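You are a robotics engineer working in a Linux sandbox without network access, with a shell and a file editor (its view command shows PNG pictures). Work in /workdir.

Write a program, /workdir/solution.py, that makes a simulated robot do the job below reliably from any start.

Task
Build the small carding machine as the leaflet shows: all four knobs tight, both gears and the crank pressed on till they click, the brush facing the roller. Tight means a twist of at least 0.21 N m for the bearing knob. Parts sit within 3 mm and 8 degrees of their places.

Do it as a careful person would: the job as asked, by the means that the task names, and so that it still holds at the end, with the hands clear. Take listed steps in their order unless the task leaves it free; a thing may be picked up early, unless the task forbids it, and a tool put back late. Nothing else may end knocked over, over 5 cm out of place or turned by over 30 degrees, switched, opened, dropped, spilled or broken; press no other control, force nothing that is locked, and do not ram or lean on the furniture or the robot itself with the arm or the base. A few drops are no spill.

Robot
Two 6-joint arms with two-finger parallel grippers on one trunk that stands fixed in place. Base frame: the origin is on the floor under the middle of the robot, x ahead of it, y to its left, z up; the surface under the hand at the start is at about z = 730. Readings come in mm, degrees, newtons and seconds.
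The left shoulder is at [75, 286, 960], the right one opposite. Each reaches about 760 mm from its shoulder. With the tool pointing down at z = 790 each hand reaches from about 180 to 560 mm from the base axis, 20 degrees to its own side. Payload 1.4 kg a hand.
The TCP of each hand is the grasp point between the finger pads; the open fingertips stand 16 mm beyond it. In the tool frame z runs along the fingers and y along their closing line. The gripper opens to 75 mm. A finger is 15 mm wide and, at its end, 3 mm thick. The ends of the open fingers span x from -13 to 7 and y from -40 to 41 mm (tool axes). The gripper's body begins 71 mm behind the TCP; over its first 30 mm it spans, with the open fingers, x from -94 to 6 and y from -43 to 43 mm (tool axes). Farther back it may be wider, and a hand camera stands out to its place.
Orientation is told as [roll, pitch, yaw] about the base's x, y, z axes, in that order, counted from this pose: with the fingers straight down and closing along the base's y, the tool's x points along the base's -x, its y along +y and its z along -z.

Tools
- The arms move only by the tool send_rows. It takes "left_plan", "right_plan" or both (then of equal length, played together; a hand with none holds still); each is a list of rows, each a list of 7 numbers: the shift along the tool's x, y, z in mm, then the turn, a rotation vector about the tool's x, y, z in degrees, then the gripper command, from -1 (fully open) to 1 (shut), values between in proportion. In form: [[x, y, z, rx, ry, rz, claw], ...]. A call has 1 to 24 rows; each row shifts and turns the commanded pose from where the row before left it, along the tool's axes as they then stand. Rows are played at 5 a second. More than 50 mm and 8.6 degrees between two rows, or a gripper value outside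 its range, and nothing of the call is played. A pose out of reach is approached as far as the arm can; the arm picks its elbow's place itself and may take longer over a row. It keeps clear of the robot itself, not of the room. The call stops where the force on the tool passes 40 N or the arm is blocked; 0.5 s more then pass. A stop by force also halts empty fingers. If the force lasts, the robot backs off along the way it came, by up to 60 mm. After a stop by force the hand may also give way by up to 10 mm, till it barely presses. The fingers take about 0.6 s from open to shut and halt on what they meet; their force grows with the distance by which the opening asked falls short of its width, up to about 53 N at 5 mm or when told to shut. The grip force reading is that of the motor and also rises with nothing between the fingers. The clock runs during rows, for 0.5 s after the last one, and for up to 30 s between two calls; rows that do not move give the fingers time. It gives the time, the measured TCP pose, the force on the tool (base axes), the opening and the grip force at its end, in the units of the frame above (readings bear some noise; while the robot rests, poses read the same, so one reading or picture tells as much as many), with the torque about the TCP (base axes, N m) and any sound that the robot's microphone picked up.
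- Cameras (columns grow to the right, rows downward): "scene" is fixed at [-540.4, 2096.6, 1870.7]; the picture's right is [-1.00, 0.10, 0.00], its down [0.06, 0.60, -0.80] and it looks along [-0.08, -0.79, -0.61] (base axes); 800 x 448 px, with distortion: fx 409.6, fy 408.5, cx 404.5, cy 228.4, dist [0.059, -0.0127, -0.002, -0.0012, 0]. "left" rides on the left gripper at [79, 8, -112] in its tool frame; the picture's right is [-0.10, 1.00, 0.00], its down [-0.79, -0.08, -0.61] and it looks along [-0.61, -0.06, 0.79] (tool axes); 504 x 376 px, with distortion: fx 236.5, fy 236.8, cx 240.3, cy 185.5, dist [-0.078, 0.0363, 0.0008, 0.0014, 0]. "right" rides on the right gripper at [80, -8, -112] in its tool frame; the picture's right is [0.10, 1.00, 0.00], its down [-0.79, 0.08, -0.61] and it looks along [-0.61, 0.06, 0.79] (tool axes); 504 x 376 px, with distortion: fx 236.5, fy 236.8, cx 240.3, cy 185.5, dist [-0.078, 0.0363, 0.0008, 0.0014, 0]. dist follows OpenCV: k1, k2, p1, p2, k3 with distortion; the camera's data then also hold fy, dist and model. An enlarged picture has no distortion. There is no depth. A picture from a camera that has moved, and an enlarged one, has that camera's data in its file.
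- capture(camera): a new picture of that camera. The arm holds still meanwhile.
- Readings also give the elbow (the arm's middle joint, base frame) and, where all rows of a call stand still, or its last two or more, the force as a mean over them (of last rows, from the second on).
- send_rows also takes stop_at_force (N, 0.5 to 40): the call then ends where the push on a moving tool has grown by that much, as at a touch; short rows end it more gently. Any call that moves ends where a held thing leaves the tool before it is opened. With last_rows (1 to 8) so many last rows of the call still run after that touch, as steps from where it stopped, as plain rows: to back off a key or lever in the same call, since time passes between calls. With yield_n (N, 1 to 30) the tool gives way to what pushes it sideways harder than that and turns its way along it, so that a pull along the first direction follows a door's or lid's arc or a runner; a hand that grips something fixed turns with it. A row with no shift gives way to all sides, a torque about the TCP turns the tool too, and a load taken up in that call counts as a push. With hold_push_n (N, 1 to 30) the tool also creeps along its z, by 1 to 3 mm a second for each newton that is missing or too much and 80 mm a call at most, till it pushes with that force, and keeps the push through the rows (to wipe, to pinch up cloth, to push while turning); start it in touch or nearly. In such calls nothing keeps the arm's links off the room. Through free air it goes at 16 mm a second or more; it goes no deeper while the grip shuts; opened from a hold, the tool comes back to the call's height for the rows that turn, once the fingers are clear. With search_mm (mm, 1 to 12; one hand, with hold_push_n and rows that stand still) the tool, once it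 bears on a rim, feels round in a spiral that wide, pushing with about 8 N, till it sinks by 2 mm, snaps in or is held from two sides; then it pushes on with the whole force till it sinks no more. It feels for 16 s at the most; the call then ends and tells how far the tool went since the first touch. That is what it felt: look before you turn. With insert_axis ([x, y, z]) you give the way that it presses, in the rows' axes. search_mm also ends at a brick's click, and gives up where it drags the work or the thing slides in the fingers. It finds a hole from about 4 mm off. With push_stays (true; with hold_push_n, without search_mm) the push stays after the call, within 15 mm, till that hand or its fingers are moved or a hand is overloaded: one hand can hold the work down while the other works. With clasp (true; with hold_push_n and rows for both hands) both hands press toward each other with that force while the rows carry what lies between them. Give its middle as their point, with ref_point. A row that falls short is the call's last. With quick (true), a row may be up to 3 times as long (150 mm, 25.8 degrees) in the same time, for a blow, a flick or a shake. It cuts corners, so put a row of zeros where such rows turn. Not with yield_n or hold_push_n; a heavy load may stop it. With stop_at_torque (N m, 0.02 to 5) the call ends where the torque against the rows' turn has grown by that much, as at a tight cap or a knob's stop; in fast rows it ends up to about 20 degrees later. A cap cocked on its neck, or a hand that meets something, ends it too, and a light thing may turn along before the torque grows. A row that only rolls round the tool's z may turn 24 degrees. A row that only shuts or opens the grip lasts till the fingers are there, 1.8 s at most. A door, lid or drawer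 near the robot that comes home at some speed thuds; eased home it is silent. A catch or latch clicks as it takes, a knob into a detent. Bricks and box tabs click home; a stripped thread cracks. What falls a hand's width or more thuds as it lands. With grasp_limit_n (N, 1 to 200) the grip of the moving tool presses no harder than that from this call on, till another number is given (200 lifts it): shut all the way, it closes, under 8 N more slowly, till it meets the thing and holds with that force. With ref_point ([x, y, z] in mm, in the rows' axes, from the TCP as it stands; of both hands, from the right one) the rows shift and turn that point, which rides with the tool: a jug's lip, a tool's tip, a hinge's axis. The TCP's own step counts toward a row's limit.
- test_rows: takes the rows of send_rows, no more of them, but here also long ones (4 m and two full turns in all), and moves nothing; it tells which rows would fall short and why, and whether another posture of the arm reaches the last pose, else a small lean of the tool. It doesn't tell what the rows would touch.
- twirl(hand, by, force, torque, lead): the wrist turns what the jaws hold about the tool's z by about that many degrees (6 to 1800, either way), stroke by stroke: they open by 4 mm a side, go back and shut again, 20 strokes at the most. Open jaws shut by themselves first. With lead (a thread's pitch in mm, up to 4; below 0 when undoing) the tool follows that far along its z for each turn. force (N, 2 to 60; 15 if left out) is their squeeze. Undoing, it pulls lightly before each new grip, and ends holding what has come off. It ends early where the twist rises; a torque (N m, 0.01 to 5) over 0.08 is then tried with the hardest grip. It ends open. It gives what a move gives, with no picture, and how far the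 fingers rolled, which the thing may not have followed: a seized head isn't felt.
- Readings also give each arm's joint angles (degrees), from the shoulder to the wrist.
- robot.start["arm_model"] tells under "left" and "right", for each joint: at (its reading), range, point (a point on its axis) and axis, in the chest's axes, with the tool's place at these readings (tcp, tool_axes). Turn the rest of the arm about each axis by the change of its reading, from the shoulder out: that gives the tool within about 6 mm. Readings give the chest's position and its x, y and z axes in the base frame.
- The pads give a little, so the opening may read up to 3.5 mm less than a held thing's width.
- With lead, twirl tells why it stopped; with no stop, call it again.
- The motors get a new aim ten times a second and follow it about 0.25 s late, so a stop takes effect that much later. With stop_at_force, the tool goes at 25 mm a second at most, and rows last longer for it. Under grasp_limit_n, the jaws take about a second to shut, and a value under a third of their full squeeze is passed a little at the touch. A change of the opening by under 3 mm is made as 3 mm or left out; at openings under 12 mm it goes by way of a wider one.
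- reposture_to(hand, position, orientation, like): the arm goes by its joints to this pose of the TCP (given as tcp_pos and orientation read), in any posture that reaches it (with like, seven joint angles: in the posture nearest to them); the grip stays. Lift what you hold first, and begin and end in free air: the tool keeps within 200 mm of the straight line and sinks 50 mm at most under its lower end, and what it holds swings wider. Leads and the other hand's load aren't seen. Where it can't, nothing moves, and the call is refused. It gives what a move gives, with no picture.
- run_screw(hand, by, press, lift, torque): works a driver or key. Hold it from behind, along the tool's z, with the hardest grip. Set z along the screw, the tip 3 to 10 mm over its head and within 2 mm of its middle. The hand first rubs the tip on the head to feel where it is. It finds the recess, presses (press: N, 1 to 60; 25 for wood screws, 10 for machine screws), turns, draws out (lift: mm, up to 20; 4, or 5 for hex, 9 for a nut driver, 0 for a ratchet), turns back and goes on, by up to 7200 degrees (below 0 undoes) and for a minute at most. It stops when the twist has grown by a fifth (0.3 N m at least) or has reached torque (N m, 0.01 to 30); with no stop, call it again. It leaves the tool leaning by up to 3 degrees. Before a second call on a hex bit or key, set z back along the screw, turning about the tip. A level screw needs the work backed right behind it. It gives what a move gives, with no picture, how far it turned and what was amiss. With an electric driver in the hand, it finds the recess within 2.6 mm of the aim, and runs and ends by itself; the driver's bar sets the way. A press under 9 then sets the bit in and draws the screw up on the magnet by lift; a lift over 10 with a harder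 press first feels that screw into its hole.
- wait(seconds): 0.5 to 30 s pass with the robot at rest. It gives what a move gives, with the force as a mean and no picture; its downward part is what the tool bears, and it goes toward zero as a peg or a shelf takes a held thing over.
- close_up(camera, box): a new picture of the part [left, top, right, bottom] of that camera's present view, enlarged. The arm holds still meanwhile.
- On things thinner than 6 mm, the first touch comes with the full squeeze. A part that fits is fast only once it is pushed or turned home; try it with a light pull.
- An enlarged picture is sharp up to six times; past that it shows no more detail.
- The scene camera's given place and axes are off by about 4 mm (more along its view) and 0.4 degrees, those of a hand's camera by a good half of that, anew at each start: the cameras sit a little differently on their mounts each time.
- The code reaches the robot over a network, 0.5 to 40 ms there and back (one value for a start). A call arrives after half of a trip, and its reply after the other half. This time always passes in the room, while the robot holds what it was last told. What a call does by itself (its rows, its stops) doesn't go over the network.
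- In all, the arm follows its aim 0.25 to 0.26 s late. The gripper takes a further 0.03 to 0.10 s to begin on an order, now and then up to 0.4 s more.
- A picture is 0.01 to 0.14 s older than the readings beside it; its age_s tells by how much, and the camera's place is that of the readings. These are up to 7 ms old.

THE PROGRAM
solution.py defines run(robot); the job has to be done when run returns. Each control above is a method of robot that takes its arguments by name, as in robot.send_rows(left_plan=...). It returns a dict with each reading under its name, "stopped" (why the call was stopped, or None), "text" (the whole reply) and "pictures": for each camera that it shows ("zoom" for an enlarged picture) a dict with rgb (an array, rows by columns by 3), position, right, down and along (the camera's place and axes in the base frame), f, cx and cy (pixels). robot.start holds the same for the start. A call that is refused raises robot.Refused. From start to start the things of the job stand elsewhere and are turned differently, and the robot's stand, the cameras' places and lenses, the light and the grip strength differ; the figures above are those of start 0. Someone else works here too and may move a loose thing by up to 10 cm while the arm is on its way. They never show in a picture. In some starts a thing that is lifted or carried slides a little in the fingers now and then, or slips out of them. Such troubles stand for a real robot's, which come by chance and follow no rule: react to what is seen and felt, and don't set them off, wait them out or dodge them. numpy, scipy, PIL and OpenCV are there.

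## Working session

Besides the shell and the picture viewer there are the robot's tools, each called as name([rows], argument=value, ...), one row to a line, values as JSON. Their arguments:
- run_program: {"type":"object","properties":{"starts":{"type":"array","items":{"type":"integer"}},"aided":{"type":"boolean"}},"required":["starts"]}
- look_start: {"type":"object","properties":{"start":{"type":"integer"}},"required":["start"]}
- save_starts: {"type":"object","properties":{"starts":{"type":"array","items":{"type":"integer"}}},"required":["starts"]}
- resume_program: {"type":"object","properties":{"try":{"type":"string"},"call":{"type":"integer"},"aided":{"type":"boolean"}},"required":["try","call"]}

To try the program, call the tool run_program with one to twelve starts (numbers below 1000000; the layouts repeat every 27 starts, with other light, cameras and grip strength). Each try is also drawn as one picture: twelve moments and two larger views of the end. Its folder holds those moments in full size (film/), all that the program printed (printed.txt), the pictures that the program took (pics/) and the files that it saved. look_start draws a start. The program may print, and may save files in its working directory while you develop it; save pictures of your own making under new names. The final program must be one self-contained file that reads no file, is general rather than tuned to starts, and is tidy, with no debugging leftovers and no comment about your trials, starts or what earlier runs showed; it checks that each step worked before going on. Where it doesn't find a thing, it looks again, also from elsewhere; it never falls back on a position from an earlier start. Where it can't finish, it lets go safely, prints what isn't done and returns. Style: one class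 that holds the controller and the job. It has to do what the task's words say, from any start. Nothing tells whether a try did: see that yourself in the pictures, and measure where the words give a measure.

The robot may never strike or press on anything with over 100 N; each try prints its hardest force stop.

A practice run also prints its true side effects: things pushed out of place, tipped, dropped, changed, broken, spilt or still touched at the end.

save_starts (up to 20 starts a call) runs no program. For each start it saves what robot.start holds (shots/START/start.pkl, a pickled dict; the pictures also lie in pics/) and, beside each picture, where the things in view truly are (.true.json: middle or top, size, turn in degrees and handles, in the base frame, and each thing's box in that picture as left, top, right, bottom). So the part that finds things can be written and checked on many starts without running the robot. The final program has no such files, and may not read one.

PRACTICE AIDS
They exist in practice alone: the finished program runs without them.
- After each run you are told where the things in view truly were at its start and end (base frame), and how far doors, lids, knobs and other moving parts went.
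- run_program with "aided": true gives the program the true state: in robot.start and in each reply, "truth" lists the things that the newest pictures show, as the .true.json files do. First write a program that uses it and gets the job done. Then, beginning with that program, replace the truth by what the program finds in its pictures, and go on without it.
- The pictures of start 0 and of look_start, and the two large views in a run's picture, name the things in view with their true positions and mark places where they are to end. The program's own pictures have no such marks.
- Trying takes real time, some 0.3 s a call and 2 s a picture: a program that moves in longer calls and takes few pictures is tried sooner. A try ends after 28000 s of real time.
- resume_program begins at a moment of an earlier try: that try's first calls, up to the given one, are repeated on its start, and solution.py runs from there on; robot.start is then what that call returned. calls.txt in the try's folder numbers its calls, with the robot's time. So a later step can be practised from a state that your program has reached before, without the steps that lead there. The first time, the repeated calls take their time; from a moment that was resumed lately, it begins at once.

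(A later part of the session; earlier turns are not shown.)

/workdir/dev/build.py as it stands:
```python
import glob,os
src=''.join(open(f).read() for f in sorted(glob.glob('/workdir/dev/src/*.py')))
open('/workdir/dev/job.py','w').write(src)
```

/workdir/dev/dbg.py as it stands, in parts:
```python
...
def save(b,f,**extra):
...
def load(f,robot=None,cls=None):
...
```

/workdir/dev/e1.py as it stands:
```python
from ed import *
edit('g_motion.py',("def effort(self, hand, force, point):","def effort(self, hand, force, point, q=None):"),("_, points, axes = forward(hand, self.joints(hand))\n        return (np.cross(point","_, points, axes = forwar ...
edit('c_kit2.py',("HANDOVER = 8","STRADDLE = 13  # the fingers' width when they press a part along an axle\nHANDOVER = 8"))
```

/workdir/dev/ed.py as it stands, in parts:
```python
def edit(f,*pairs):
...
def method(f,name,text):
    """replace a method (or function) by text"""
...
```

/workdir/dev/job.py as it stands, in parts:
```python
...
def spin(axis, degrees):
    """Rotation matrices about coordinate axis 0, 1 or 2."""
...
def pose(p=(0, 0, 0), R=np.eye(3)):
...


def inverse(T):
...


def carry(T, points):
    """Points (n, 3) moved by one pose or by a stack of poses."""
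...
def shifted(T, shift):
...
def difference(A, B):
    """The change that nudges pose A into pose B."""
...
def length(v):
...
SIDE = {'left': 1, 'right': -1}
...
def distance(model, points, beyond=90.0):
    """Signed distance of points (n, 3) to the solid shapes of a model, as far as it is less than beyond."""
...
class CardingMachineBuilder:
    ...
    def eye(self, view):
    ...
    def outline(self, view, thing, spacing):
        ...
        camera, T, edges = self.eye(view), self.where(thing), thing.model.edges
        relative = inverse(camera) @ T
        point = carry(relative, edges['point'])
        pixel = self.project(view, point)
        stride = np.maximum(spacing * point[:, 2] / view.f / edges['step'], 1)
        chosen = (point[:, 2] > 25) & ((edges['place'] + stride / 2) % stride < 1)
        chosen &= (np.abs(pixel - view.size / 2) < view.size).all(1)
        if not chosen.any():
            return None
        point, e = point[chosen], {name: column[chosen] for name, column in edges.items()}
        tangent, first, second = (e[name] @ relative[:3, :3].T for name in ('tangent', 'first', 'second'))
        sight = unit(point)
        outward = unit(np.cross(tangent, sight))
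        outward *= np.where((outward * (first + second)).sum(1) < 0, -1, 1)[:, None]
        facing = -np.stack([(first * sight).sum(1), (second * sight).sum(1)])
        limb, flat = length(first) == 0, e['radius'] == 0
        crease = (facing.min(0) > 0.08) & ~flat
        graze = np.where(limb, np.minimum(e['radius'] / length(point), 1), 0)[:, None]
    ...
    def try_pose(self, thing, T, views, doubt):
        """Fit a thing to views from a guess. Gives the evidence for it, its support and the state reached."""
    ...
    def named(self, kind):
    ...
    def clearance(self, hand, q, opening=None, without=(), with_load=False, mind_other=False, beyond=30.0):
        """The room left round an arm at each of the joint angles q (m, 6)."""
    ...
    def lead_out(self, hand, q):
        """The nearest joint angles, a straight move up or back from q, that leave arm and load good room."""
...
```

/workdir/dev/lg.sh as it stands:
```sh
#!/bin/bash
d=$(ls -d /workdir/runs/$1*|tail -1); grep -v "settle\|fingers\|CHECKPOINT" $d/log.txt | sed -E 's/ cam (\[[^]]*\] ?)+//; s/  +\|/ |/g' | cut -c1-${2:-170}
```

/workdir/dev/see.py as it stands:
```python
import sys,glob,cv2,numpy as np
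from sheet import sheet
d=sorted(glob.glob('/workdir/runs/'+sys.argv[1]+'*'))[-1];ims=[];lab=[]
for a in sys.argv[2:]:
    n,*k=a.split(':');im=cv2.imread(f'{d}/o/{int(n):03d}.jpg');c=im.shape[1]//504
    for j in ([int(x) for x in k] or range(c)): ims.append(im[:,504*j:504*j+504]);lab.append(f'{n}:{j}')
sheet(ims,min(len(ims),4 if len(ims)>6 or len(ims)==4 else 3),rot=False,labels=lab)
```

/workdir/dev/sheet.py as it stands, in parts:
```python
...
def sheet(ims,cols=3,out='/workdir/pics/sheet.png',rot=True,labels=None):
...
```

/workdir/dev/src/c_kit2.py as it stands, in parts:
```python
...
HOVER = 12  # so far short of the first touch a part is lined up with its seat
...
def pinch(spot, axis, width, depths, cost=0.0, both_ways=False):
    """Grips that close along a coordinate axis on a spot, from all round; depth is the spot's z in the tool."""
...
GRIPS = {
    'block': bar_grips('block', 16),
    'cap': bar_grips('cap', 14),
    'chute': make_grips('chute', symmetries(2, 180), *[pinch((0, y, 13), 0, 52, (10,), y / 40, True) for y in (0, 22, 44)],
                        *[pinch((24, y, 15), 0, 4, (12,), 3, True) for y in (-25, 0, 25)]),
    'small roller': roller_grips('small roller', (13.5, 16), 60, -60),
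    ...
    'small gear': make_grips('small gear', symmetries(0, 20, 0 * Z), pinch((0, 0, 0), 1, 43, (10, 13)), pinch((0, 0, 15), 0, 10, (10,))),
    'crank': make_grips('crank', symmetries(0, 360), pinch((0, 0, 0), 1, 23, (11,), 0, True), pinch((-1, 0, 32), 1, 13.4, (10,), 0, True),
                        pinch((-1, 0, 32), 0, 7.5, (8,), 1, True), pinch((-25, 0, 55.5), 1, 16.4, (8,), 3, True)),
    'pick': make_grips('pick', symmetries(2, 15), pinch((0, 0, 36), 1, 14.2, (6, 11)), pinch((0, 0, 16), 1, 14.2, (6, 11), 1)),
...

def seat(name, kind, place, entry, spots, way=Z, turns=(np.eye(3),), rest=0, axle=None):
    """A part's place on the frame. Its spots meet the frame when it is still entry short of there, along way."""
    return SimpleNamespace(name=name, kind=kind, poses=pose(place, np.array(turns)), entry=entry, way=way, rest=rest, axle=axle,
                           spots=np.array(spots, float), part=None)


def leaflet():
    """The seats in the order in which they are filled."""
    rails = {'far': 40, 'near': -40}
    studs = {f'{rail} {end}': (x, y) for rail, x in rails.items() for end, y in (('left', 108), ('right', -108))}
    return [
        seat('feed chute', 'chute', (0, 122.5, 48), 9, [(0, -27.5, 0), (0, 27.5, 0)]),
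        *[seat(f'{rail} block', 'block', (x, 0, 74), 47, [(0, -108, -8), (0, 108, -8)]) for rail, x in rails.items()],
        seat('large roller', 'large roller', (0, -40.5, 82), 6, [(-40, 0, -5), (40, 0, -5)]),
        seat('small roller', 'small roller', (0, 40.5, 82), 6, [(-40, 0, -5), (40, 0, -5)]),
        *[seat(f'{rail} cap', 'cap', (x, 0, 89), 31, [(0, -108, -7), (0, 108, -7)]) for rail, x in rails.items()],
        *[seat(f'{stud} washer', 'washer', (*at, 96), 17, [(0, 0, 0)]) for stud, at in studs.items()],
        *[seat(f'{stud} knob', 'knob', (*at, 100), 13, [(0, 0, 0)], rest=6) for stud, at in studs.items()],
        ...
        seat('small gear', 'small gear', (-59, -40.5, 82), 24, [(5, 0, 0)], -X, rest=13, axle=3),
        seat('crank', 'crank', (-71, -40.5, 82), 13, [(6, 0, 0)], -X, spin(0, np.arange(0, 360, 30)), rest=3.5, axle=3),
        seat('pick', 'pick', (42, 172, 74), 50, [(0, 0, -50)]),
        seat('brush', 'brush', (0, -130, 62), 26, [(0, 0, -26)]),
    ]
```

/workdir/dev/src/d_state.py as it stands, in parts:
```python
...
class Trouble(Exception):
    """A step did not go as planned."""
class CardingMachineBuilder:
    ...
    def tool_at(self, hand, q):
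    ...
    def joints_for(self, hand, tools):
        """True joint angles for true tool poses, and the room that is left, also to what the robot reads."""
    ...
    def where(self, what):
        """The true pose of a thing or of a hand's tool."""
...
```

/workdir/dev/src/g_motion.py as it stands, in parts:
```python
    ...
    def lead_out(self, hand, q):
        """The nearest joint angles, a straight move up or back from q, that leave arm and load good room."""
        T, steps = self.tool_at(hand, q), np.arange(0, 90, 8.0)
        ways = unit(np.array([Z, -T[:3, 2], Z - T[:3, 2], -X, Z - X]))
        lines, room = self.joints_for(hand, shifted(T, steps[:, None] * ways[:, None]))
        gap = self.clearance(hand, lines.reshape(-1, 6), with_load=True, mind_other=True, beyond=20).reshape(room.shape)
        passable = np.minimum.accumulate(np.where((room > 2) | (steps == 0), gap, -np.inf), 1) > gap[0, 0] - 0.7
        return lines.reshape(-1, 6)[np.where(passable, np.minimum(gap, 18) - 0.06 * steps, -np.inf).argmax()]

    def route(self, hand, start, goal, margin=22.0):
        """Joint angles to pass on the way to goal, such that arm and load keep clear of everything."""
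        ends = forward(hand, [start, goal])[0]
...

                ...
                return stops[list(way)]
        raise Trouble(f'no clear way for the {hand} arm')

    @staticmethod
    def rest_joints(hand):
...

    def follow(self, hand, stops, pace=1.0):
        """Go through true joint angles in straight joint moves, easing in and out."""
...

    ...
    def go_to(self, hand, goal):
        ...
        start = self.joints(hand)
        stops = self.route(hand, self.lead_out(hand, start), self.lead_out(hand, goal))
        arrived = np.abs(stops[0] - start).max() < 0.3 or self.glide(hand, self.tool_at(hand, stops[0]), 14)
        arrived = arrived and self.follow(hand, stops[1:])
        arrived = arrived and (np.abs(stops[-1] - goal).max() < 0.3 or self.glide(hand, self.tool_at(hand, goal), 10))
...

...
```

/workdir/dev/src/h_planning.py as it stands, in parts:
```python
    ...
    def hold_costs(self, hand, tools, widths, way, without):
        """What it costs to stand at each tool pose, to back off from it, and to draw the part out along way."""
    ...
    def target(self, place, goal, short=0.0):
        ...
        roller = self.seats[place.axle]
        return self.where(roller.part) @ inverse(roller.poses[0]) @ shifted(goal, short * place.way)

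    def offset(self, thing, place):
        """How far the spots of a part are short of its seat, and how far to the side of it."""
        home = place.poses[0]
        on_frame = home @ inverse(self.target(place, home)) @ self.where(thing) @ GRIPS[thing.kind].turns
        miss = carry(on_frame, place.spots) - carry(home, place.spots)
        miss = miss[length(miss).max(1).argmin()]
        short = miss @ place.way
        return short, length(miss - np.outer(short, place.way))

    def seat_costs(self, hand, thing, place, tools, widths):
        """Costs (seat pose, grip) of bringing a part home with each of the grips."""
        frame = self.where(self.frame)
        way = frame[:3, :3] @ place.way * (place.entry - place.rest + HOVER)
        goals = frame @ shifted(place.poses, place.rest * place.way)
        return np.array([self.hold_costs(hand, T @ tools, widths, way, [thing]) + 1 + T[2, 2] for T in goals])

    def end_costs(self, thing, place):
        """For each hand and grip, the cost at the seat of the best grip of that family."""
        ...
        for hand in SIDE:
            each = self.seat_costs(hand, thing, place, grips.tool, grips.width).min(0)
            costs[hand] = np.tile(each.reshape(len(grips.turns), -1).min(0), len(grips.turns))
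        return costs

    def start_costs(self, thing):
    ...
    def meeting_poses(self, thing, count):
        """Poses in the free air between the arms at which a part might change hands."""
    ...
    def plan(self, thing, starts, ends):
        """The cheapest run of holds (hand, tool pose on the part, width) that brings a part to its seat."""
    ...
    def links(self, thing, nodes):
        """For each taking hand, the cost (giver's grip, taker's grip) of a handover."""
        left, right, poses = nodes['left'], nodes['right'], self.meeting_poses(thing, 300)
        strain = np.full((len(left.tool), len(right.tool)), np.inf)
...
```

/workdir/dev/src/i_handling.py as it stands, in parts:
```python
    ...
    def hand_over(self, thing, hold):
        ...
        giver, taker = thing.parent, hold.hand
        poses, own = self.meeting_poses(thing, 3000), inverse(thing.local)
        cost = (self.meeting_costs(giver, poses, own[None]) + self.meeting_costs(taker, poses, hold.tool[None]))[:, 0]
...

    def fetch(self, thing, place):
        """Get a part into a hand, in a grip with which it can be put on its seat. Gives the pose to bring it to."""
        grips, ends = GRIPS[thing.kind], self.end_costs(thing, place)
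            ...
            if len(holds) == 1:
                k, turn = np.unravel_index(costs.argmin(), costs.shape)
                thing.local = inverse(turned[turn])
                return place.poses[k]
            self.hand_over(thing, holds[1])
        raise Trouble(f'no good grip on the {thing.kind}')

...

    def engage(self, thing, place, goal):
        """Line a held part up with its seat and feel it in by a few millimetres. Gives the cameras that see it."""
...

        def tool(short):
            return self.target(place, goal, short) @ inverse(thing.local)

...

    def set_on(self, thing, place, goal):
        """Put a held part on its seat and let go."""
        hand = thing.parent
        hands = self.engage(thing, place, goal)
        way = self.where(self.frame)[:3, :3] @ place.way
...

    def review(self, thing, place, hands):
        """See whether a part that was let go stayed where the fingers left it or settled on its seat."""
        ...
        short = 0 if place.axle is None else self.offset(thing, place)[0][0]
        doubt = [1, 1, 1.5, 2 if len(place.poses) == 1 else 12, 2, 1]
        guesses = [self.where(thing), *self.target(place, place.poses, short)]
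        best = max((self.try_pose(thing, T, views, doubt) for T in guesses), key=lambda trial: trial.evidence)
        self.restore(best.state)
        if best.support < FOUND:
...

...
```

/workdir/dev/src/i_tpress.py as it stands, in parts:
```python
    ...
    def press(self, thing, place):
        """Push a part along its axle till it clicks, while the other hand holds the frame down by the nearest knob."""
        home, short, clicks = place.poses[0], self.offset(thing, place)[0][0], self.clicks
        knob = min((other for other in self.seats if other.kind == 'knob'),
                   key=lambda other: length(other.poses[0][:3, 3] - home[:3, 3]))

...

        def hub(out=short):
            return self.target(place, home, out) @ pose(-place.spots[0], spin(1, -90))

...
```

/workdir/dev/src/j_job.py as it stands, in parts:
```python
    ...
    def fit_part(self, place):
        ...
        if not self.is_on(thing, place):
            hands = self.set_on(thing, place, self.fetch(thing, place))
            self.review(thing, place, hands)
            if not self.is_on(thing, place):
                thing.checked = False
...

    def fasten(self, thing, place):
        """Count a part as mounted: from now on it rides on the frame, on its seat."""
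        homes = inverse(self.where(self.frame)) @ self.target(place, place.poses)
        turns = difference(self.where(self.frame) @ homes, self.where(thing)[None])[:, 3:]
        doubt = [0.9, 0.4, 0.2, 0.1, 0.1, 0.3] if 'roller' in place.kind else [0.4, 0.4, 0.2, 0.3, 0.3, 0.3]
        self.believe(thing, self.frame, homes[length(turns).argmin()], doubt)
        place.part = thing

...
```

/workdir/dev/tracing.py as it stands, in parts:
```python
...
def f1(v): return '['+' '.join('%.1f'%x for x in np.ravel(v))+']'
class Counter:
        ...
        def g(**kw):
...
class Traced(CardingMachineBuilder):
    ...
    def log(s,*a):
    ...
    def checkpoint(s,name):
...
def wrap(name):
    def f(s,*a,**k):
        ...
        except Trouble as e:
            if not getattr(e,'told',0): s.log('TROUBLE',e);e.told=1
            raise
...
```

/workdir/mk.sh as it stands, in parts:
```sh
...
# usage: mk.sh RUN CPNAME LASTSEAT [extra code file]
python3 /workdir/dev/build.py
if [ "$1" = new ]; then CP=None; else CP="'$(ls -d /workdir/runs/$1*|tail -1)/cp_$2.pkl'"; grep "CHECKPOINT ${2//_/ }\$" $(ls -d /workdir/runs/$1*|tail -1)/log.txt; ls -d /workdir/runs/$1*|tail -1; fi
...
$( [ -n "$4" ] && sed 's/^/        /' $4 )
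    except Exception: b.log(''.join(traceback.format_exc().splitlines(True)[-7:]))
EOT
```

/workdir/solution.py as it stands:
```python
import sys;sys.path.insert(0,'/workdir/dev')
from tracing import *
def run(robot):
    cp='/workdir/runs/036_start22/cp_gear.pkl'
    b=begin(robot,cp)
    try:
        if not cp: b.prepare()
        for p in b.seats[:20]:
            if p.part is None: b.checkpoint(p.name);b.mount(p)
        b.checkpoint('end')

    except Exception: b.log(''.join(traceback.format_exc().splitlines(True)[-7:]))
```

View /workdir/pics/sheet.png

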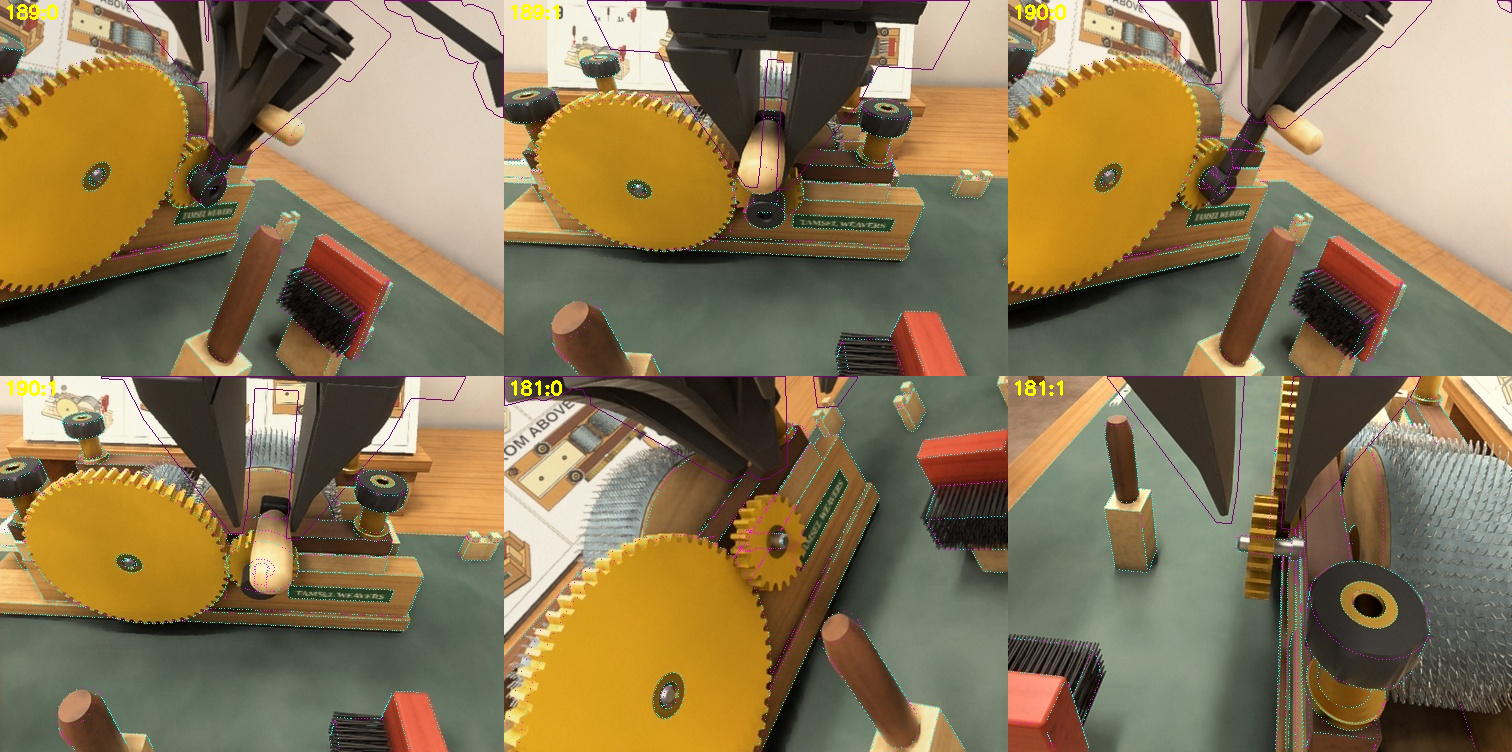

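```bash
cd /workdir; ls runs/044*/film; python3 - <<'E'
import cv2,glob
im=cv2.imread(glob.glob('runs/044*/film.png')[0]);print(im.shape)
h=im.shape[0];cv2.imwrite('pics/sheet.png',im[int(h*.55):])
E
```

```text
00_1357s.png
01_1357s.png
02_1430s.png
03_1430s.png
04_1430s.png
05_1430s.png
06_1509s.png
07_1509s.png
08_1509s.png
09_1509s.png
10_1546s.png
11_1546s.png
(1000, 1280, 3)
```

View /workdir/pics/sheet.png

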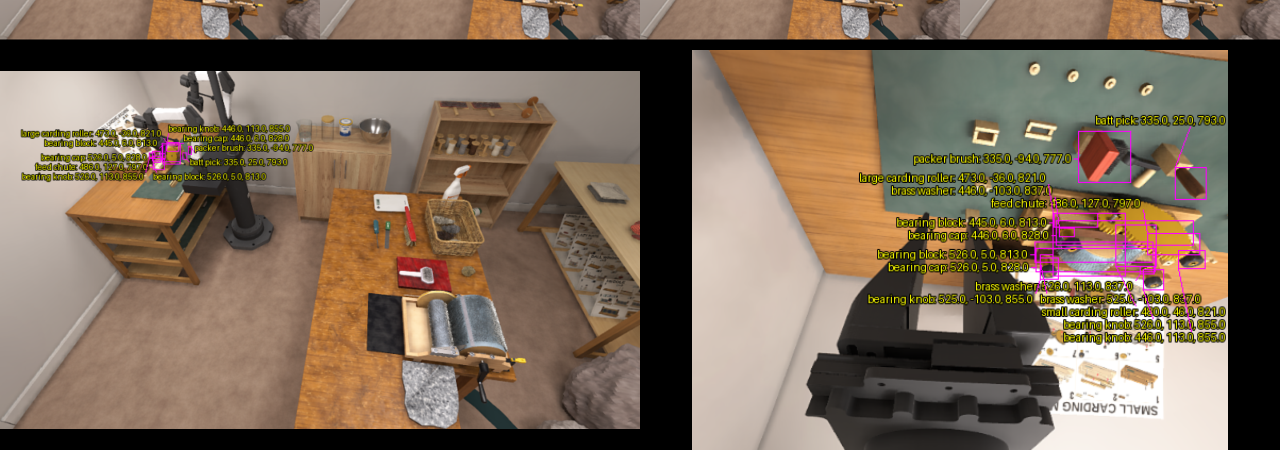

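```bash
cd /workdir; python3 - <<'E'
import sys,re,glob;sys.path.insert(0,'/workdir/dev')
from ed import *
edit('c_kit2.py',("way=Z, turns=(np.eye(3),), rest=0","way=Z, turn=np.eye(3), rest=0"),("poses=pose(place, np.array(turns))","home=pose(place, turn)"),
 ("spin(0, np.arange(0, 360, 30)), rest","spin(0, 180), rest"))
method('h_planning.py','target','''
    def target(self, place, short=0.0):
        """Where a part belongs when it is short of its seat; gears and crank go by their roller as it lies."""
        goal = shifted(place.home, short * place.way)
        if place.axle is None:
            return self.where(self.frame) @ goal
        roller = self.seats[place.axle]
        return self.where(roller.part) @ inverse(roller.home) @ goal
''')
method('h_planning.py','offset','''
    def offset(self, thing, place):
        """How far the spots of a part are short of its seat, and how far to the side of it."""
        on_frame = place.home @ inverse(self.target(place)) @ self.where(thing) @ GRIPS[thing.kind].turns
        miss = carry(on_frame, place.spots) - carry(place.home, place.spots)
        miss = miss[length(miss).max(1).argmin()]
        short = miss @ place.way
        return short, length(miss - np.outer(short, place.way))
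''')
method('h_planning.py','seat_costs','''
    def seat_costs(self, hand, thing, place, tools, widths):
        """What it costs to bring a part to its seat with each of the grips."""
        way = self.where(self.frame)[:3, :3] @ place.way * (place.entry - place.rest + HOVER)
        return self.hold_costs(hand, self.target(place, place.rest) @ tools, widths, way, [thing])
''')
edit('h_planning.py',("grips.tool, grips.width).min(0)\n","grips.tool, grips.width)\n"))
edit('i_handling.py',("""                k, turn = np.unravel_index(costs.argmin(), costs.shape)
                thing.local = inverse(turned[turn])
                return place.poses[k]
""","""                thing.local = inverse(turned[costs.argmin()])
                return
"""),(" Gives the pose to bring it to.",""),("def engage(self, thing, place, goal)","def engage(self, thing, place)"),("def set_on(self, thing, place, goal)","def set_on(self, thing, place)"),
("self.engage(thing, place, goal)","self.engage(thing, place)"),
("""        doubt = [1, 1, 1.5, 2 if len(place.poses) == 1 else 12, 2, 1]
        guesses = [self.where(thing), *self.target(place, place.poses, short)]
        best = max((self.try_pose(thing, T, views, doubt) for T in guesses), key=lambda trial: trial.evidence)
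""","""        trials = [self.try_pose(thing, T, views, [1, 1, 1.5, 2, 2, 1]) for T in (self.where(thing), self.target(place, short))]
        best = max(trials, key=lambda trial: trial.evidence)
"""))
edit('j_job.py',("            hands = self.set_on(thing, place, self.fetch(thing, place))\n            self.review(thing, place, hands)\n","            self.fetch(thing, place)\n            self.review(thing, place, self.set_on(thing, place))\n"),
("""        homes = inverse(self.where(self.frame)) @ self.target(place, place.poses)
        turns = difference(self.where(self.frame) @ homes, self.where(thing)[None])[:, 3:]
""",""),("homes[length(turns).argmin()]","inverse(self.where(self.frame)) @ self.target(place)"))
edit('i_tpress.py',("home, short, clicks = place.poses[0], self","short, clicks = self"),("- home[:3, 3]","- place.home[:3, 3]"),("self.target(place, home, out)","self.target(place, out)"))
for f in glob.glob('/workdir/dev/src/*.py'):
    s=open(f).read();t=s.replace('.poses[0]','.home').replace('self.target(place, goal, ','self.target(place, ')
    if t!=s: open(f,'w').write(t)
E
grep -n "\.poses\|place, goal" dev/src/*.py; python3 dev/build.py
cat > dev/t8.py <<'E'
from tracing import *
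import glob
def off(f):
    b,x=load(glob.glob('/workdir/runs/'+f)[0]);fresh=leaflet()
    for a,c in zip(fresh,b.seats): a.part=c.part
    b.seats=fresh;return b
if __name__=='__main__':
  b=off('044*/cp_crank.pkl')
  for k in (17,18,19):
    place=b.seats[k];thing=b.named(place.kind)[0]
    ends=b.end_costs(thing,place);st=b.start_costs(thing);g=GRIPS[place.kind]
    for h in SIDE: print(place.name,h,np.isfinite(ends[h]).sum(),ends[h].min().round(1),np.isfinite(st[h]).sum())
    for i in range(3):
        r=b.plan(thing,st,ends);print('%.1f'%r[0].cost,*['%s w%.0f at%s z%s'%(h.hand,h.width,f1(h.tool[:3,3]),f1(h.tool[:3,2])) for h in r])
E
cd dev; python3 t8.py; cd ..; ./mk.sh 044 crank 20
```

```text
crank left 6 1.0 0
crank right 6 1.0 13
12.8 right w13 at[-2.7 0.0 41.8] z[0.2 0.0 -1.0] left w23 at[-8.4 0.0 -7.1] z[0.8 0.0 0.6]
23.0 right w13 at[-1.0 0.0 42.0] z[0.0 0.0 -1.0] left w23 at[10.3 0.0 -3.8] z[-0.9 0.0 0.3] right w16 at[-31.1 0.0 50.4] z[0.8 0.0 0.6]
24.5 right w13 at[0.7 0.0 41.8] z[-0.2 0.0 -1.0] left w23 at[9.5 0.0 -5.5] z[-0.9 0.0 0.5] right w16 at[-31.1 0.0 50.4] z[0.8 0.0 0.6]
pick left 1152 0.7 398
pick right 360 1.8 359
1.3 left w14 at[-2.1 2.1 41.2] z[0.4 -0.4 -0.9]
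1.3 left w14 at[-2.1 2.1 41.2] z[0.4 -0.4 -0.9]
1.3 left w14 at[-2.1 2.1 41.2] z[0.4 -0.4 -0.9]
brush left 0 inf 20
brush right 23 0.9 41
3.3 right w16 at[-3.4 0.0 51.4] z[0.3 0.0 -0.9]
3.3 right w16 at[-3.4 0.0 51.4] z[0.3 0.0 -0.9]
3.3 right w16 at[-3.4 0.0 51.4] z[0.3 0.0 -0.9]
1114  1490 CHECKPOINT crank
/workdir/runs/044_start22
```

```bash
cd /workdir; python3 - <<'E'
import sys,re,glob;sys.path.insert(0,'/workdir/dev')
from ed import *
edit('h_planning.py',("self.meeting_poses(thing, 300)","self.meeting_poses(thing, 1500)"))
edit('i_handling.py',("self.meeting_poses(thing, 3000)","self.meeting_poses(thing, 12000)"))
edit('c_kit2.py',("pinch((0, 0, 0), 1, 23, (11,), 0, True)","pinch((0, 0, 0), 1, 23, (11, 13), 0, True)"),
 ("pinch((-25, 0, 55.5), 1, 16.4, (8,), 3, True)","*[pinch((x, 0, 55.5), axis, 16.4, (10,), 2, True) for x in (-20, -30) for axis in (1, 2)]"))
E
python3 dev/build.py; cd dev; time python3 t8.py; cd ..; ./mk.sh 044 crank 20
```

```text
crank left 14 1.0 0
crank right 14 1.0 19
12.6 right w13 at[-2.7 0.0 41.8] z[0.2 0.0 -1.0] left w23 at[-8.4 0.0 -7.1] z[0.8 0.0 0.6]
15.9 right w8 at[-1.0 -6.1 37.1] z[0.0 0.8 -0.6] left w23 at[-10.3 0.0 -3.8] z[0.9 0.0 0.3]
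12.4 right w13 at[-1.0 0.0 42.0] z[0.0 0.0 -1.0] left w23 at[-11.3 0.0 -6.5] z[0.9 0.0 0.5]
pick left 1152 0.7 398
pick right 360 1.8 359
1.3 left w14 at[-2.1 2.1 41.2] z[0.4 -0.4 -0.9]
1.3 left w14 at[-2.1 2.1 41.2] z[0.4 -0.4 -0.9]
1.3 left w14 at[-2.1 2.1 41.2] z[0.4 -0.4 -0.9]
brush left 0 inf 20
brush right 23 0.9 41
3.3 right w16 at[-3.4 0.0 51.4] z[0.3 0.0 -0.9]
3.3 right w16 at[-3.4 0.0 51.4] z[0.3 0.0 -0.9]
3.3 right w16 at[-3.4 0.0 51.4] z[0.3 0.0 -0.9]
1114  1490 CHECKPOINT crank
/workdir/runs/044_start22
real	0m3.616s
user	0m3.630s
sys	0m0.180s
```

resume_program(try="044_start22", call=1114)

```text
start 22: the program ran to its end; ended at 1553 s after 40 calls; force stops 0; side effects: sampler crank is still touched; picture: runs/045_start22/film.png
truly, at the start (base frame, mm): feed chute middle [314.0, 145.0, 749.0], turned -2.0 degrees; bearing block middle [395.0, 378.0, 747.0], turned 0.0 degrees; bearing cap middle [395.0, -338.0, 746.0], turned 0.0 degrees; brass washer middle [260.0, -70.0, 749.0], turned -90.0 degrees; brass washer middle [260.0, -120.0, 749.0], turned -90.0 degrees; bearing block middle [374.0, 474.0, 744.0], turned 171.0 degrees; bearing cap middle [395.0, -386.0, 746.0], turned 0.0 degrees; brass washer middle [260.0, -170.0, 749.0], turned -90.0 degrees; brass washer middle [260.0, -220.0, 749.0], turned -90.0 degrees; large carding roller middle [467.0, 277.0, 798.0], turned -90.0 degrees; small carding roller middle [474.0, -243.0, 768.0], turned -90.0 degrees; packer brush middle [335.0, -93.0, 777.0], turned -90.0 degrees; batt pick middle [335.0, 25.0, 793.0], turned -90.0 degrees; bearing knob middle [264.0, 246.0, 755.0], turned -121.0 degrees; bearing knob middle [353.0, -23.0, 755.0], turned 92.0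 degrees; bearing knob middle [210.0, -129.0, 746.0], turned 163.0 degrees
truly, at the end (base frame, mm): feed chute middle [486.0, 127.0, 797.0], turned 90.0 degrees; bearing block middle [445.0, 6.0, 813.0], turned -90.0 degrees; bearing cap middle [446.0, 6.0, 828.0], turned 90.0 degrees; brass washer middle [526.0, 113.0, 837.0], turned -91.0 degrees; brass washer middle [446.0, 113.0, 837.0], turned -121.0 degrees; bearing block middle [526.0, 5.0, 813.0], turned 90.0 degrees; bearing cap middle [526.0, 5.0, 828.0], turned 90.0 degrees; brass washer middle [525.0, -103.0, 837.0], turned -111.0 degrees; brass washer middle [446.0, -103.0, 837.0], turned 147.0 degrees; large carding roller middle [473.0, -35.0, 821.0], turned -91.0 degrees; small carding roller middle [480.0, 46.0, 821.0], turned -90.0 degrees; packer brush middle [335.0, -94.0, 777.0], turned -90.0 degrees; batt pick middle [335.0, 25.0, 793.0], turned -90.0 degrees; bearing knob middle [525.0, 113.0, 855.0], turned -83.0 degrees; bearing knob middle [525.0, -103.0, 855.0], turned -1.0 degrees; bearing knob middle [445.0, 113.0, 855.0], turned -119.0 degrees
crank: no clear way for the left arm
crank: no clear way for the left arm
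crank: no clear way for the left arm
crank: no clear way for the left arm
crank: no clear way for the left arm
crank: no clear way for the left arm
```

```bash
cd /workdir; dev/lg.sh 045 200
```

```text
1114  1490 real 0 {}
1114  1490 > mount crank
1114  1490  offset short [62.6] entry 13 aside [236.7]
1114  1490  plan crank 12.6 right at[-2.7 0.0 41.8] z[0.2 0.0 -1.0] left at[-8.4 0.0 -7.1] z[0.8 0.0 0.6]
1114  1490  > grasp crank
1119  1497   look#184 r| frame 0.96/134 | crank 0.67/30 [0.2 0.1 -0.1 0.0 -0.3 -0.0]
1122  1499   look#185 r| frame 0.94/109 | crank 0.71/26 [0.1 0.1 0.1 0.0 -0.1 -0.2]
1126  1503  look#186 r| frame 0.97/142 | crank 0.88/27 [-0.2 0.4 -0.0 -0.3 0.0 0.1]
1126  1503  plan crank 13.1 right at[-3.4 -0.2 40.8] z[0.2 -0.0 -1.0] left at[-8.4 0.0 -7.1] z[0.8 0.0 0.6]
1126  1503  > hand_over crank
1130  1514   > grasp crank
1135  1520    look#187 lr| frame 0.84/214 | crank 0.71/73 [-0.4 -0.4 -0.1 -0.1 -0.1 0.8]
1140  1524    look#188 lr| frame 0.79/208 | crank 0.82/63 [0.2 0.0 -0.5 0.0 -0.2 -0.2]
1146  1529  look#189 l| frame 0.83/110 | crank 0.93/60 [-2.0 -0.2 0.9 0.4 5.4 0.1]
1146  1529  plan crank 1.9 left at[-10.3 -0.1 -4.7] z[0.8 -0.0 0.6]
1146  1529  > engage crank crank
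1148  1535   TROUBLE no clear way for the left arm
1148  1535  > recover
1149  1542  offset short [154.1] entry 13 aside [396.9]
1150  1542  look#190 l| frame 0.67/124 | crank 0.91/61 [-0.1 0.1 0.3 -0.0 -0.9 0.1]
1150  1542  plan crank 1.6 left at[-10.5 -0.1 -5.0] z[0.8 -0.0 0.6]
1150  1542  > engage crank crank
1150  1542   TROUBLE no clear way for the left arm
1150  1542  > recover
1150  1542  offset short [154.3] entry 13 aside [396.9]
1151  1542  look#191 l| frame 0.66/121 | crank 0.90/64 [-0.1 -0.0 0.2 0.0 0.4 0.0]
1151  1542  plan crank 1.6 left at[-10.8 -0.1 -5.0] z[0.8 -0.0 0.6]
1151  1542  > engage crank crank
1151  1542   TROUBLE no clear way for the left arm
1151  1542  > recover
1151  1542  offset short [154.2] entry 13 aside [396.8]
1152  1542  look#192 l| frame 0.66/118 | crank 0.89/60 [0.0 -0.0 -0.1 -0.0 -0.2 -0.0]
1152  1542  plan crank 1.6 left at[-10.7 -0.1 -5.0] z[0.8 -0.0 0.6]
1152  1542  > engage crank crank
1152  1542   TROUBLE no clear way for the left arm
1152  1542  > recover
1152  1542  offset short [154.2] entry 13 aside [396.9]
1153  1542  look#193 l| frame 0.69/121 | crank 0.89/61 [0.0 -0.0 0.1 -0.0 0.2 -0.0]
1153  1542  plan crank 1.6 left at[-10.7 -0.1 -5.0] z[0.8 -0.0 0.6]
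1153  1542  > engage crank crank
1153  1542   TROUBLE no clear way for the left arm
1153  1542  > recover
1153  1542  offset short [154.2] entry 13 aside [396.8]
1154  1542  look#194 l| frame 0.65/120 | crank 0.90/60 [-0.0 0.0 -0.0 -0.0 0.0 -0.0]
1154  1542  plan crank 1.6 left at[-10.7 -0.1 -4.9] z[0.8 -0.0 0.6]
1154  1542  > engage crank crank
1154  1542   TROUBLE no clear way for the left arm
1154  1542  > recover
1154  1542  TROUBLE the crank could not be fitted
1154  1542                                             ~~~~~~~^^^
  File "/workdir/dev/tracing.py", line 72, in f
    try: return getattr(CardingMachineBuilder,name)(s,*a,**k)
                ~~~~~~~~~~~~~~~~~~~~~~~~~~~~~~~~~~~^^^^^^^^^^
  File "/workdir/dev/job.py", line 2005, in mount
    raise Trouble(f'the {place.name} could not be fitted')
job.Trouble: the crank could not be fitted
```

```bash
cd /workdir; python3 - <<'E'
s=open('mk.sh').read()
s=s.replace("    except Exception: b.log(''.join(traceback.format_exc().splitlines(True)[-7:]))","    except Exception as e: b.log(repr(e) if isinstance(e,Trouble) else ''.join(traceback.format_exc().splitlines(True)[-7:]));b.checkpoint('last')")
open('mk.sh','w').write(s)
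s=open('dev/tracing.py').read()
s=s.replace("s.log('TROUBLE',e);e.told=1","s.log('TROUBLE',e);e.told=1;s.troubles=getattr(s,'troubles',0)+1;save(s,'cp_t%d.pkl'%s.troubles,n=s.robot.n);s.log('CHECKPOINT t%d'%s.troubles)")
open('dev/tracing.py','w').write(s)
E
cat > dev/t9.py <<'E'
from t8 import *
b=off('044*/cp_crank.pkl');place=b.seats[17];t=b.named('crank')[0];g=GRIPS['crank']
k=(length(g.tool[:,:3,3]-[-10.3,0,-4.7])+30*length(g.tool[:,:3,2]-[.85,0,.55])+np.where(np.isfinite(b.seat_costs('left',t,place,g.tool,g.width)),0,99)).argmin()
print(g.tool[k])
t.parent='left';t.local=inverse(g.tool[k]);b.arms['left'].load=t;b.reading['left_width']=21
hand='left';goal=b.joints_for(hand,b.target(place,25)@g.tool[k])[0]
def cl(q): return b.clearance(hand,np.atleast_2d(q),with_load=True,mind_other=True)
print(goal,cl(goal));lo=b.lead_out(hand,goal);print(difference(b.tool_at(hand,goal),b.tool_at(hand,lo)),cl(lo))
T=b.tool_at(hand,goal)
for w in (Z,-T[:3,2],-X):
    q,room=b.joints_for(hand,shifted(T,np.arange(0,140,10)[:,None]*w));print(cl(q),room.round(),b.clearance(hand,q))
cloud=carry(T@t.local,t.model.cloud)
for o in b.things:
    d=distance(o.model,carry(inverse(b.where(o)),cloud)).min()
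    if d<30: print(o.kind,d)
E
cd dev; python3 t9.py
```

```text
[[-0.5  -0.    0.87 -9.53]
 [ 0.   -1.    0.    0.  ]
 [ 0.87  0.    0.5  -5.5 ]
 [ 0.    0.    0.    1.  ]]
[ 59.56  33.19 116.61 -11.93 136.95  38.82] [13.28]
[-6.93  0.25  3.98  0.    0.   -0.  ] [19.39]
[13.28 11.97 13.35 14.92 14.96 14.87 14.84 15.48 20.71 23.9  25.86 22.96 21.38 19.16] [84. 84. 84. 84. 84. 84. 84. 84. 84. 85. 85. 85. 85. 85.] [14.   17.36 21.67 27.77 30.   30.   30.   30.   30.   30.   30.   30.   30.   30.  ]
[ 13.28  20.49  20.59  11.97   3.35  -5.27 -13.89 -22.51 -31.13 -26.1  -21.04 -15.98 -10.91  -5.85] [84. 81. 78. 75. 73. 70. 67. 64. 61. 58. 56. 53. 50. 48.] [ 14.    20.49  20.59  11.97   3.35  -5.27 -13.89 -22.51 -31.13 -26.1  -21.04 -15.98 -10.91  -5.85]
[ 13.28  17.9   17.83   7.83  -2.17 -12.17 -22.17 -31.05 -33.23 -34.84 -39.14 -39.04 -38.94 -38.84] [84. 81. 77. 74. 70. 67. 64. 60. 57. 54. 51. 48. 46. 43.] [ 14.    18.98  17.83   7.83  -2.17 -12.17 -22.17 -31.05 -33.23 -34.84 -39.14 -39.04 -38.94 -38.84]
bench 17.903650634093765
large roller 13.284953895290391
large gear 27.201594198108012
small gear 26.0
crank -5.571165529788232
```

```bash
cd /workdir; python3 - <<'E'
import sys,re,glob;sys.path.insert(0,'/workdir/dev')
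from ed import *
edit('g_motion.py',("np.arange(0, 90, 8.0)","np.arange(0, 130, 8.0)"),
("""        passable = np.minimum.accumulate(np.where((room > 2) | (steps == 0), gap, -np.inf), 1) > gap[0, 0] - 0.7
        return lines.reshape(-1, 6)[np.where(passable, np.minimum(gap, 18) - 0.06 * steps, -np.inf).argmax()]""",
"""        narrowest = np.minimum.accumulate(np.where((room > 2) | (steps == 0), gap, -np.inf), 1)
        merit = np.where(narrowest > min(gap[0, 0] - 0.7, 9), np.minimum(gap, 24) - 0.04 * steps, -np.inf)
        return lines.reshape(-1, 6)[merit.argmax()]"""),("mind_other=True, beyond=20)","mind_other=True, beyond=25)"),
("def route(self, hand, start, goal, margin=22.0):","def route(self, hand, start, goal, margin):"),
("such that arm and load keep clear of everything.","such that arm and load keep a margin; None if there are none."),
("        raise Trouble(f'no clear way for the {hand} arm')\n","        return None\n"),
("def follow(self, hand, stops, pace=1.0)","def follow(self, hand, stops, pace)"),
("""        stops = self.route(hand, self.lead_out(hand, start), self.lead_out(hand, goal))
""","""        ends = self.lead_out(hand, start), self.lead_out(hand, goal)
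        for margin, pace in ((22, 1), (11, 0.4)):
            stops = self.route(hand, *ends, margin)
            if stops is not None:
                break
        else:
            raise Trouble(f'there is no clear way for the {hand} arm')
"""),("self.follow(hand, stops[1:])","self.follow(hand, stops[1:], pace)"))
E
python3 dev/build.py; cat >> dev/t9.py <<'E'
for m in (22,11): print(m,b.route(hand,b.rest_joints(hand),lo,m))
E
cd dev; python3 t9.py | tail -8; cd ..; ./mk.sh 044 crank 20
```

```text
small gear 26.0
crank -5.571165529788232
22 [[ -5.45 -17.08 111.45  70.7   88.59  -5.27]
 [ 61.06  14.97 101.09  23.03 137.94  40.48]
 [ 61.06  28.99 117.03  -6.93 137.94  40.48]]
11 [[ -5.45 -17.08 111.45  70.7   88.59  -5.27]
 [ 61.06  19.18 109.95   9.97 137.94  40.48]
 [ 61.06  28.99 117.03  -6.93 137.94  40.48]]
1114  1490 CHECKPOINT crank
/workdir/runs/044_start22
```

resume_program(try="044_start22", call=1114)

```text
start 22: the program ran to its end; ended at 1683 s after 167 calls; force stops 0; side effects: none; picture: runs/046_start22/film.png
truly, at the start (base frame, mm): feed chute middle [314.0, 145.0, 749.0], turned -2.0 degrees; bearing block middle [395.0, 378.0, 747.0], turned 0.0 degrees; bearing cap middle [395.0, -338.0, 746.0], turned 0.0 degrees; brass washer middle [260.0, -70.0, 749.0], turned -90.0 degrees; brass washer middle [260.0, -120.0, 749.0], turned -90.0 degrees; bearing block middle [374.0, 474.0, 744.0], turned 171.0 degrees; bearing cap middle [395.0, -386.0, 746.0], turned 0.0 degrees; brass washer middle [260.0, -170.0, 749.0], turned -90.0 degrees; brass washer middle [260.0, -220.0, 749.0], turned -90.0 degrees; large carding roller middle [467.0, 277.0, 798.0], turned -90.0 degrees; small carding roller middle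 [474.0, -243.0, 768.0], turned -90.0 degrees; packer brush middle [335.0, -93.0, 777.0], turned -90.0 degrees; batt pick middle [335.0, 25.0, 793.0], turned -90.0 degrees; bearing knob middle [264.0, 246.0, 755.0], turned -121.0 degrees; bearing knob middle [353.0, -23.0, 755.0], turned 92.0 degrees; bearing knob middle [210.0, -129.0, 746.0], turned 163.0 degrees
truly, at the end (base frame, mm): feed chute middle [486.0, 127.0, 797.0], turned 90.0 degrees; bearing block middle [445.0, 6.0, 813.0], turned -90.0 degrees; bearing cap middle [446.0, 6.0, 828.0], turned 90.0 degrees; brass washer middle [526.0, 113.0, 837.0], turned -91.0 degrees; brass washer middle [446.0, 114.0, 837.0], turned -121.0 degrees; bearing block middle [526.0, 5.0, 813.0], turned 90.0 degrees; bearing cap middle [526.0, 5.0, 828.0], turned 90.0 degrees; brass washer middle [525.0, -103.0, 837.0], turned -111.0 degrees; brass washer middle [446.0, -103.0, 837.0], turned 147.0 degrees; large carding roller middle [473.0, -35.0, 821.0], turned -91.0 degrees; small carding roller middle [480.0, 46.0, 821.0], turned -90.0 degrees; packer brush middle [485.0, -114.0, 813.0], turned -90.0 degrees; batt pick middle [527.0, 177.0, 815.0], turned -61.0 degrees; bearing knob middle [526.0, 113.0, 855.0], turned -83.0 degrees; bearing knob middle [525.0, -103.0, 855.0], turned -1.0 degrees; bearing knob middle [446.0, 113.0, 855.0], turned -119.0 degrees
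```

```bash
cd /workdir; dev/lg.sh 046 200 | tail -n +12
```

```text
1139  1525    look#187 lr| frame 0.86/211 | crank 0.66/74 [0.0 -0.6 -0.7 0.1 -0.1 0.8]
1142  1527    look#188 lr| frame 0.79/195 | crank 0.79/66 [0.1 0.1 -0.2 -0.0 -0.0 -0.2]
1150  1534  look#189 l| frame 0.85/109 | crank 0.88/53 [-1.3 -0.2 -0.4 1.0 2.1 -0.2]
1150  1534  plan crank 1.8 left at[-9.7 -0.0 -5.7] z[0.8 -0.0 0.6]
1150  1534  > engage crank crank
1157  1548   look#190 lr| frame 0.87/321 | crank 0.70/104 [-0.9 0.0 -0.6 -0.2 -1.9 -0.3]
1162  1550   look#191 llr| frame 0.90/445 | crank 0.70/215 [0.5 0.2 0.8 -0.1 0.0 -0.2]
1168  1555   look#192 lr| frame 0.86/414 | crank 0.74/128 [-0.0 -0.0 0.1 -0.3 0.4 -0.1]
1168  1555   offset short [5.8] entry 13 aside [1.0]
1170  1562  stir 1.2 [-1.4 0.1 0.0 0.2 0.3 -0.1] -> [-0.2 -0.2 -0.4 0.3 0.3 0.0]
1170  1562  > release crank frame
1172  1564  > review crank crank
1174  1564   look#193 lr| frame 0.85/460 | crank 0.74/128 [0.0 0.0 0.0 0.0 0.0 0.0]
1174  1564  offset short [1.1] entry 13 aside [0.9]
1174  1564  > press crank crank
1180  1574   look#194 r| frame 0.73/61 | crank 0.70/69 [-0.1 -0.1 0.1 -0.1 0.4 -0.7]
1184  1581   look#195 l| frame 0.71/128 | crank 0.52/53 [0.0 0.0 -0.0 0.0 0.1 -0.0]
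1193  1589   bear right 25.0 z [0.0 0.5 -0.9] effort [-0.0 7.8 5.1 3.6 7.3 -0.4] F [-1.2 -0.3 25.7] [-3.1 -4.5 -5.7 -1.4 1.0 -0.1]
1195       ODD send_rows {'heard': 'snap'}
1195  1593   bear left 27.0 z [1.0 -0.1 -0.2] effort [-6.4 -1.5 -3.7 -9.7 8.6 0.3] F [1.7 -2.4 -1.7] [1.6 0.4 -0.3 -0.3 -0.0 0.1]
1198  1596 real 73 {'send_rows': 54, 'close_up': 7}
1198  1596 > mount pick
1198  1596  offset short [-21.3] entry 50 aside [245.0]
1198  1596  plan pick 1.3 left at[-2.1 2.1 41.2] z[0.4 -0.4 -0.9]
1198  1596  > grasp pick
1203  1604   look#196 l| frame 0.85/98 | pick 0.89/38 [-0.1 0.5 -0.1 -0.2 -0.2 -0.0]
1208  1608   look#197 l| frame 0.81/78 | pick 0.84/40 [0.0 0.0 0.0 0.3 -0.2 0.0]
1212  1613  look#198 l| frame 0.82/72 | pick 0.90/41 [-1.0 -0.4 0.2 0.9 -2.6 -0.4]
1212  1613  plan pick 0.8 left at[-2.3 1.9 40.7] z[0.3 -0.3 -0.9]
1212  1613  > engage pick pick
1219  1622   look#199 lr| frame 0.89/102 | pick 0.92/73 [1.1 -0.2 -0.6 0.2 2.9 -0.2]
1225  1624   look#200 rllr| frame 0.90/319 | pick 0.76/194 [0.1 -0.0 0.4 -0.1 0.3 0.1]
1232  1630   look#201 lr| frame 0.88/117 | pick 0.91/69 [-0.3 -0.0 0.1 -0.0 -0.1 0.0]
1232  1630   offset short [45.6] entry 50 aside [0.7]
1233  1634  > release pick frame
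1235  1636  > review pick pick
1237  1636   look#202 lr| frame 0.75/157 | pick 0.91/69 [0.0 0.0 0.0 0.0 0.0 0.0]
1237  1636  offset short [0.1] entry 50 aside [0.3]
1237  1636 real 101 {'send_rows': 72, 'close_up': 11}
1237  1636 > mount brush
1237  1636  > inspect brush
1239  1639   look#203 r| frame 0.00/0 | brush 0.71/175 [0.0 0.0 -0.0 0.0 0.0 0.0]
1241  1642   look#204 r| frame 0.95/166 | brush 0.75/180 [-0.0 0.0 0.0 0.0 0.0 -0.0]
1241  1642   find brush True 0.88 [484.9 -143.1 777.1] up [0.0 0.0 1.0]
1241  1642  offset short [-35.7] entry 26 aside [150.6]
1241  1642  plan brush 3.3 right at[-3.4 0.0 51.4] z[0.3 0.0 -0.9]
1241  1642  > grasp brush
1245  1649   look#205 r| frame 0.90/104 | brush 0.87/106 [0.5 0.2 -0.1 0.0 -0.4 -0.1]
1249  1653   look#206 r| frame 0.93/92 | brush 0.89/106 [0.1 0.1 -0.3 0.2 0.2 -0.1]
1254  1657  look#207 r| frame 0.89/82 | brush 0.90/77 [3.0 0.4 4.3 -0.5 -0.0 0.4]
1254  1657  plan brush 1.2 right at[-2.2 0.2 56.6] z[0.3 -0.0 -0.9]
1254  1657  > engage brush brush
1261  1668   look#208 lr| frame 0.87/282 | brush 0.72/144 [0.1 0.4 1.7 -0.5 0.4 -0.5]
1266  1669   look#209 rllr| frame 0.83/506 | brush 0.68/366 [-1.3 -0.3 1.2 0.5 -2.1 0.3]
1276  1678   look#210 lr| frame 0.85/293 | brush 0.74/119 [0.9 -0.1 0.1 0.2 1.2 0.2]
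1276  1678   offset short [19.0] entry 26 aside [0.5]
1277  1680  > release brush frame
1279  1683  > review brush brush
1281  1683   look#211 lr| frame 0.72/390 | brush 0.74/119 [0.0 0.0 0.0 0.0 0.0 0.0]
1281  1683  offset short [-0.1] entry 26 aside [1.3]
1281  1683 real 137 {'send_rows': 92, 'close_up': 17}
```

```bash
cd /workdir; python3 dev/see.py 046 193 202 211
```

```text
(no output)
```

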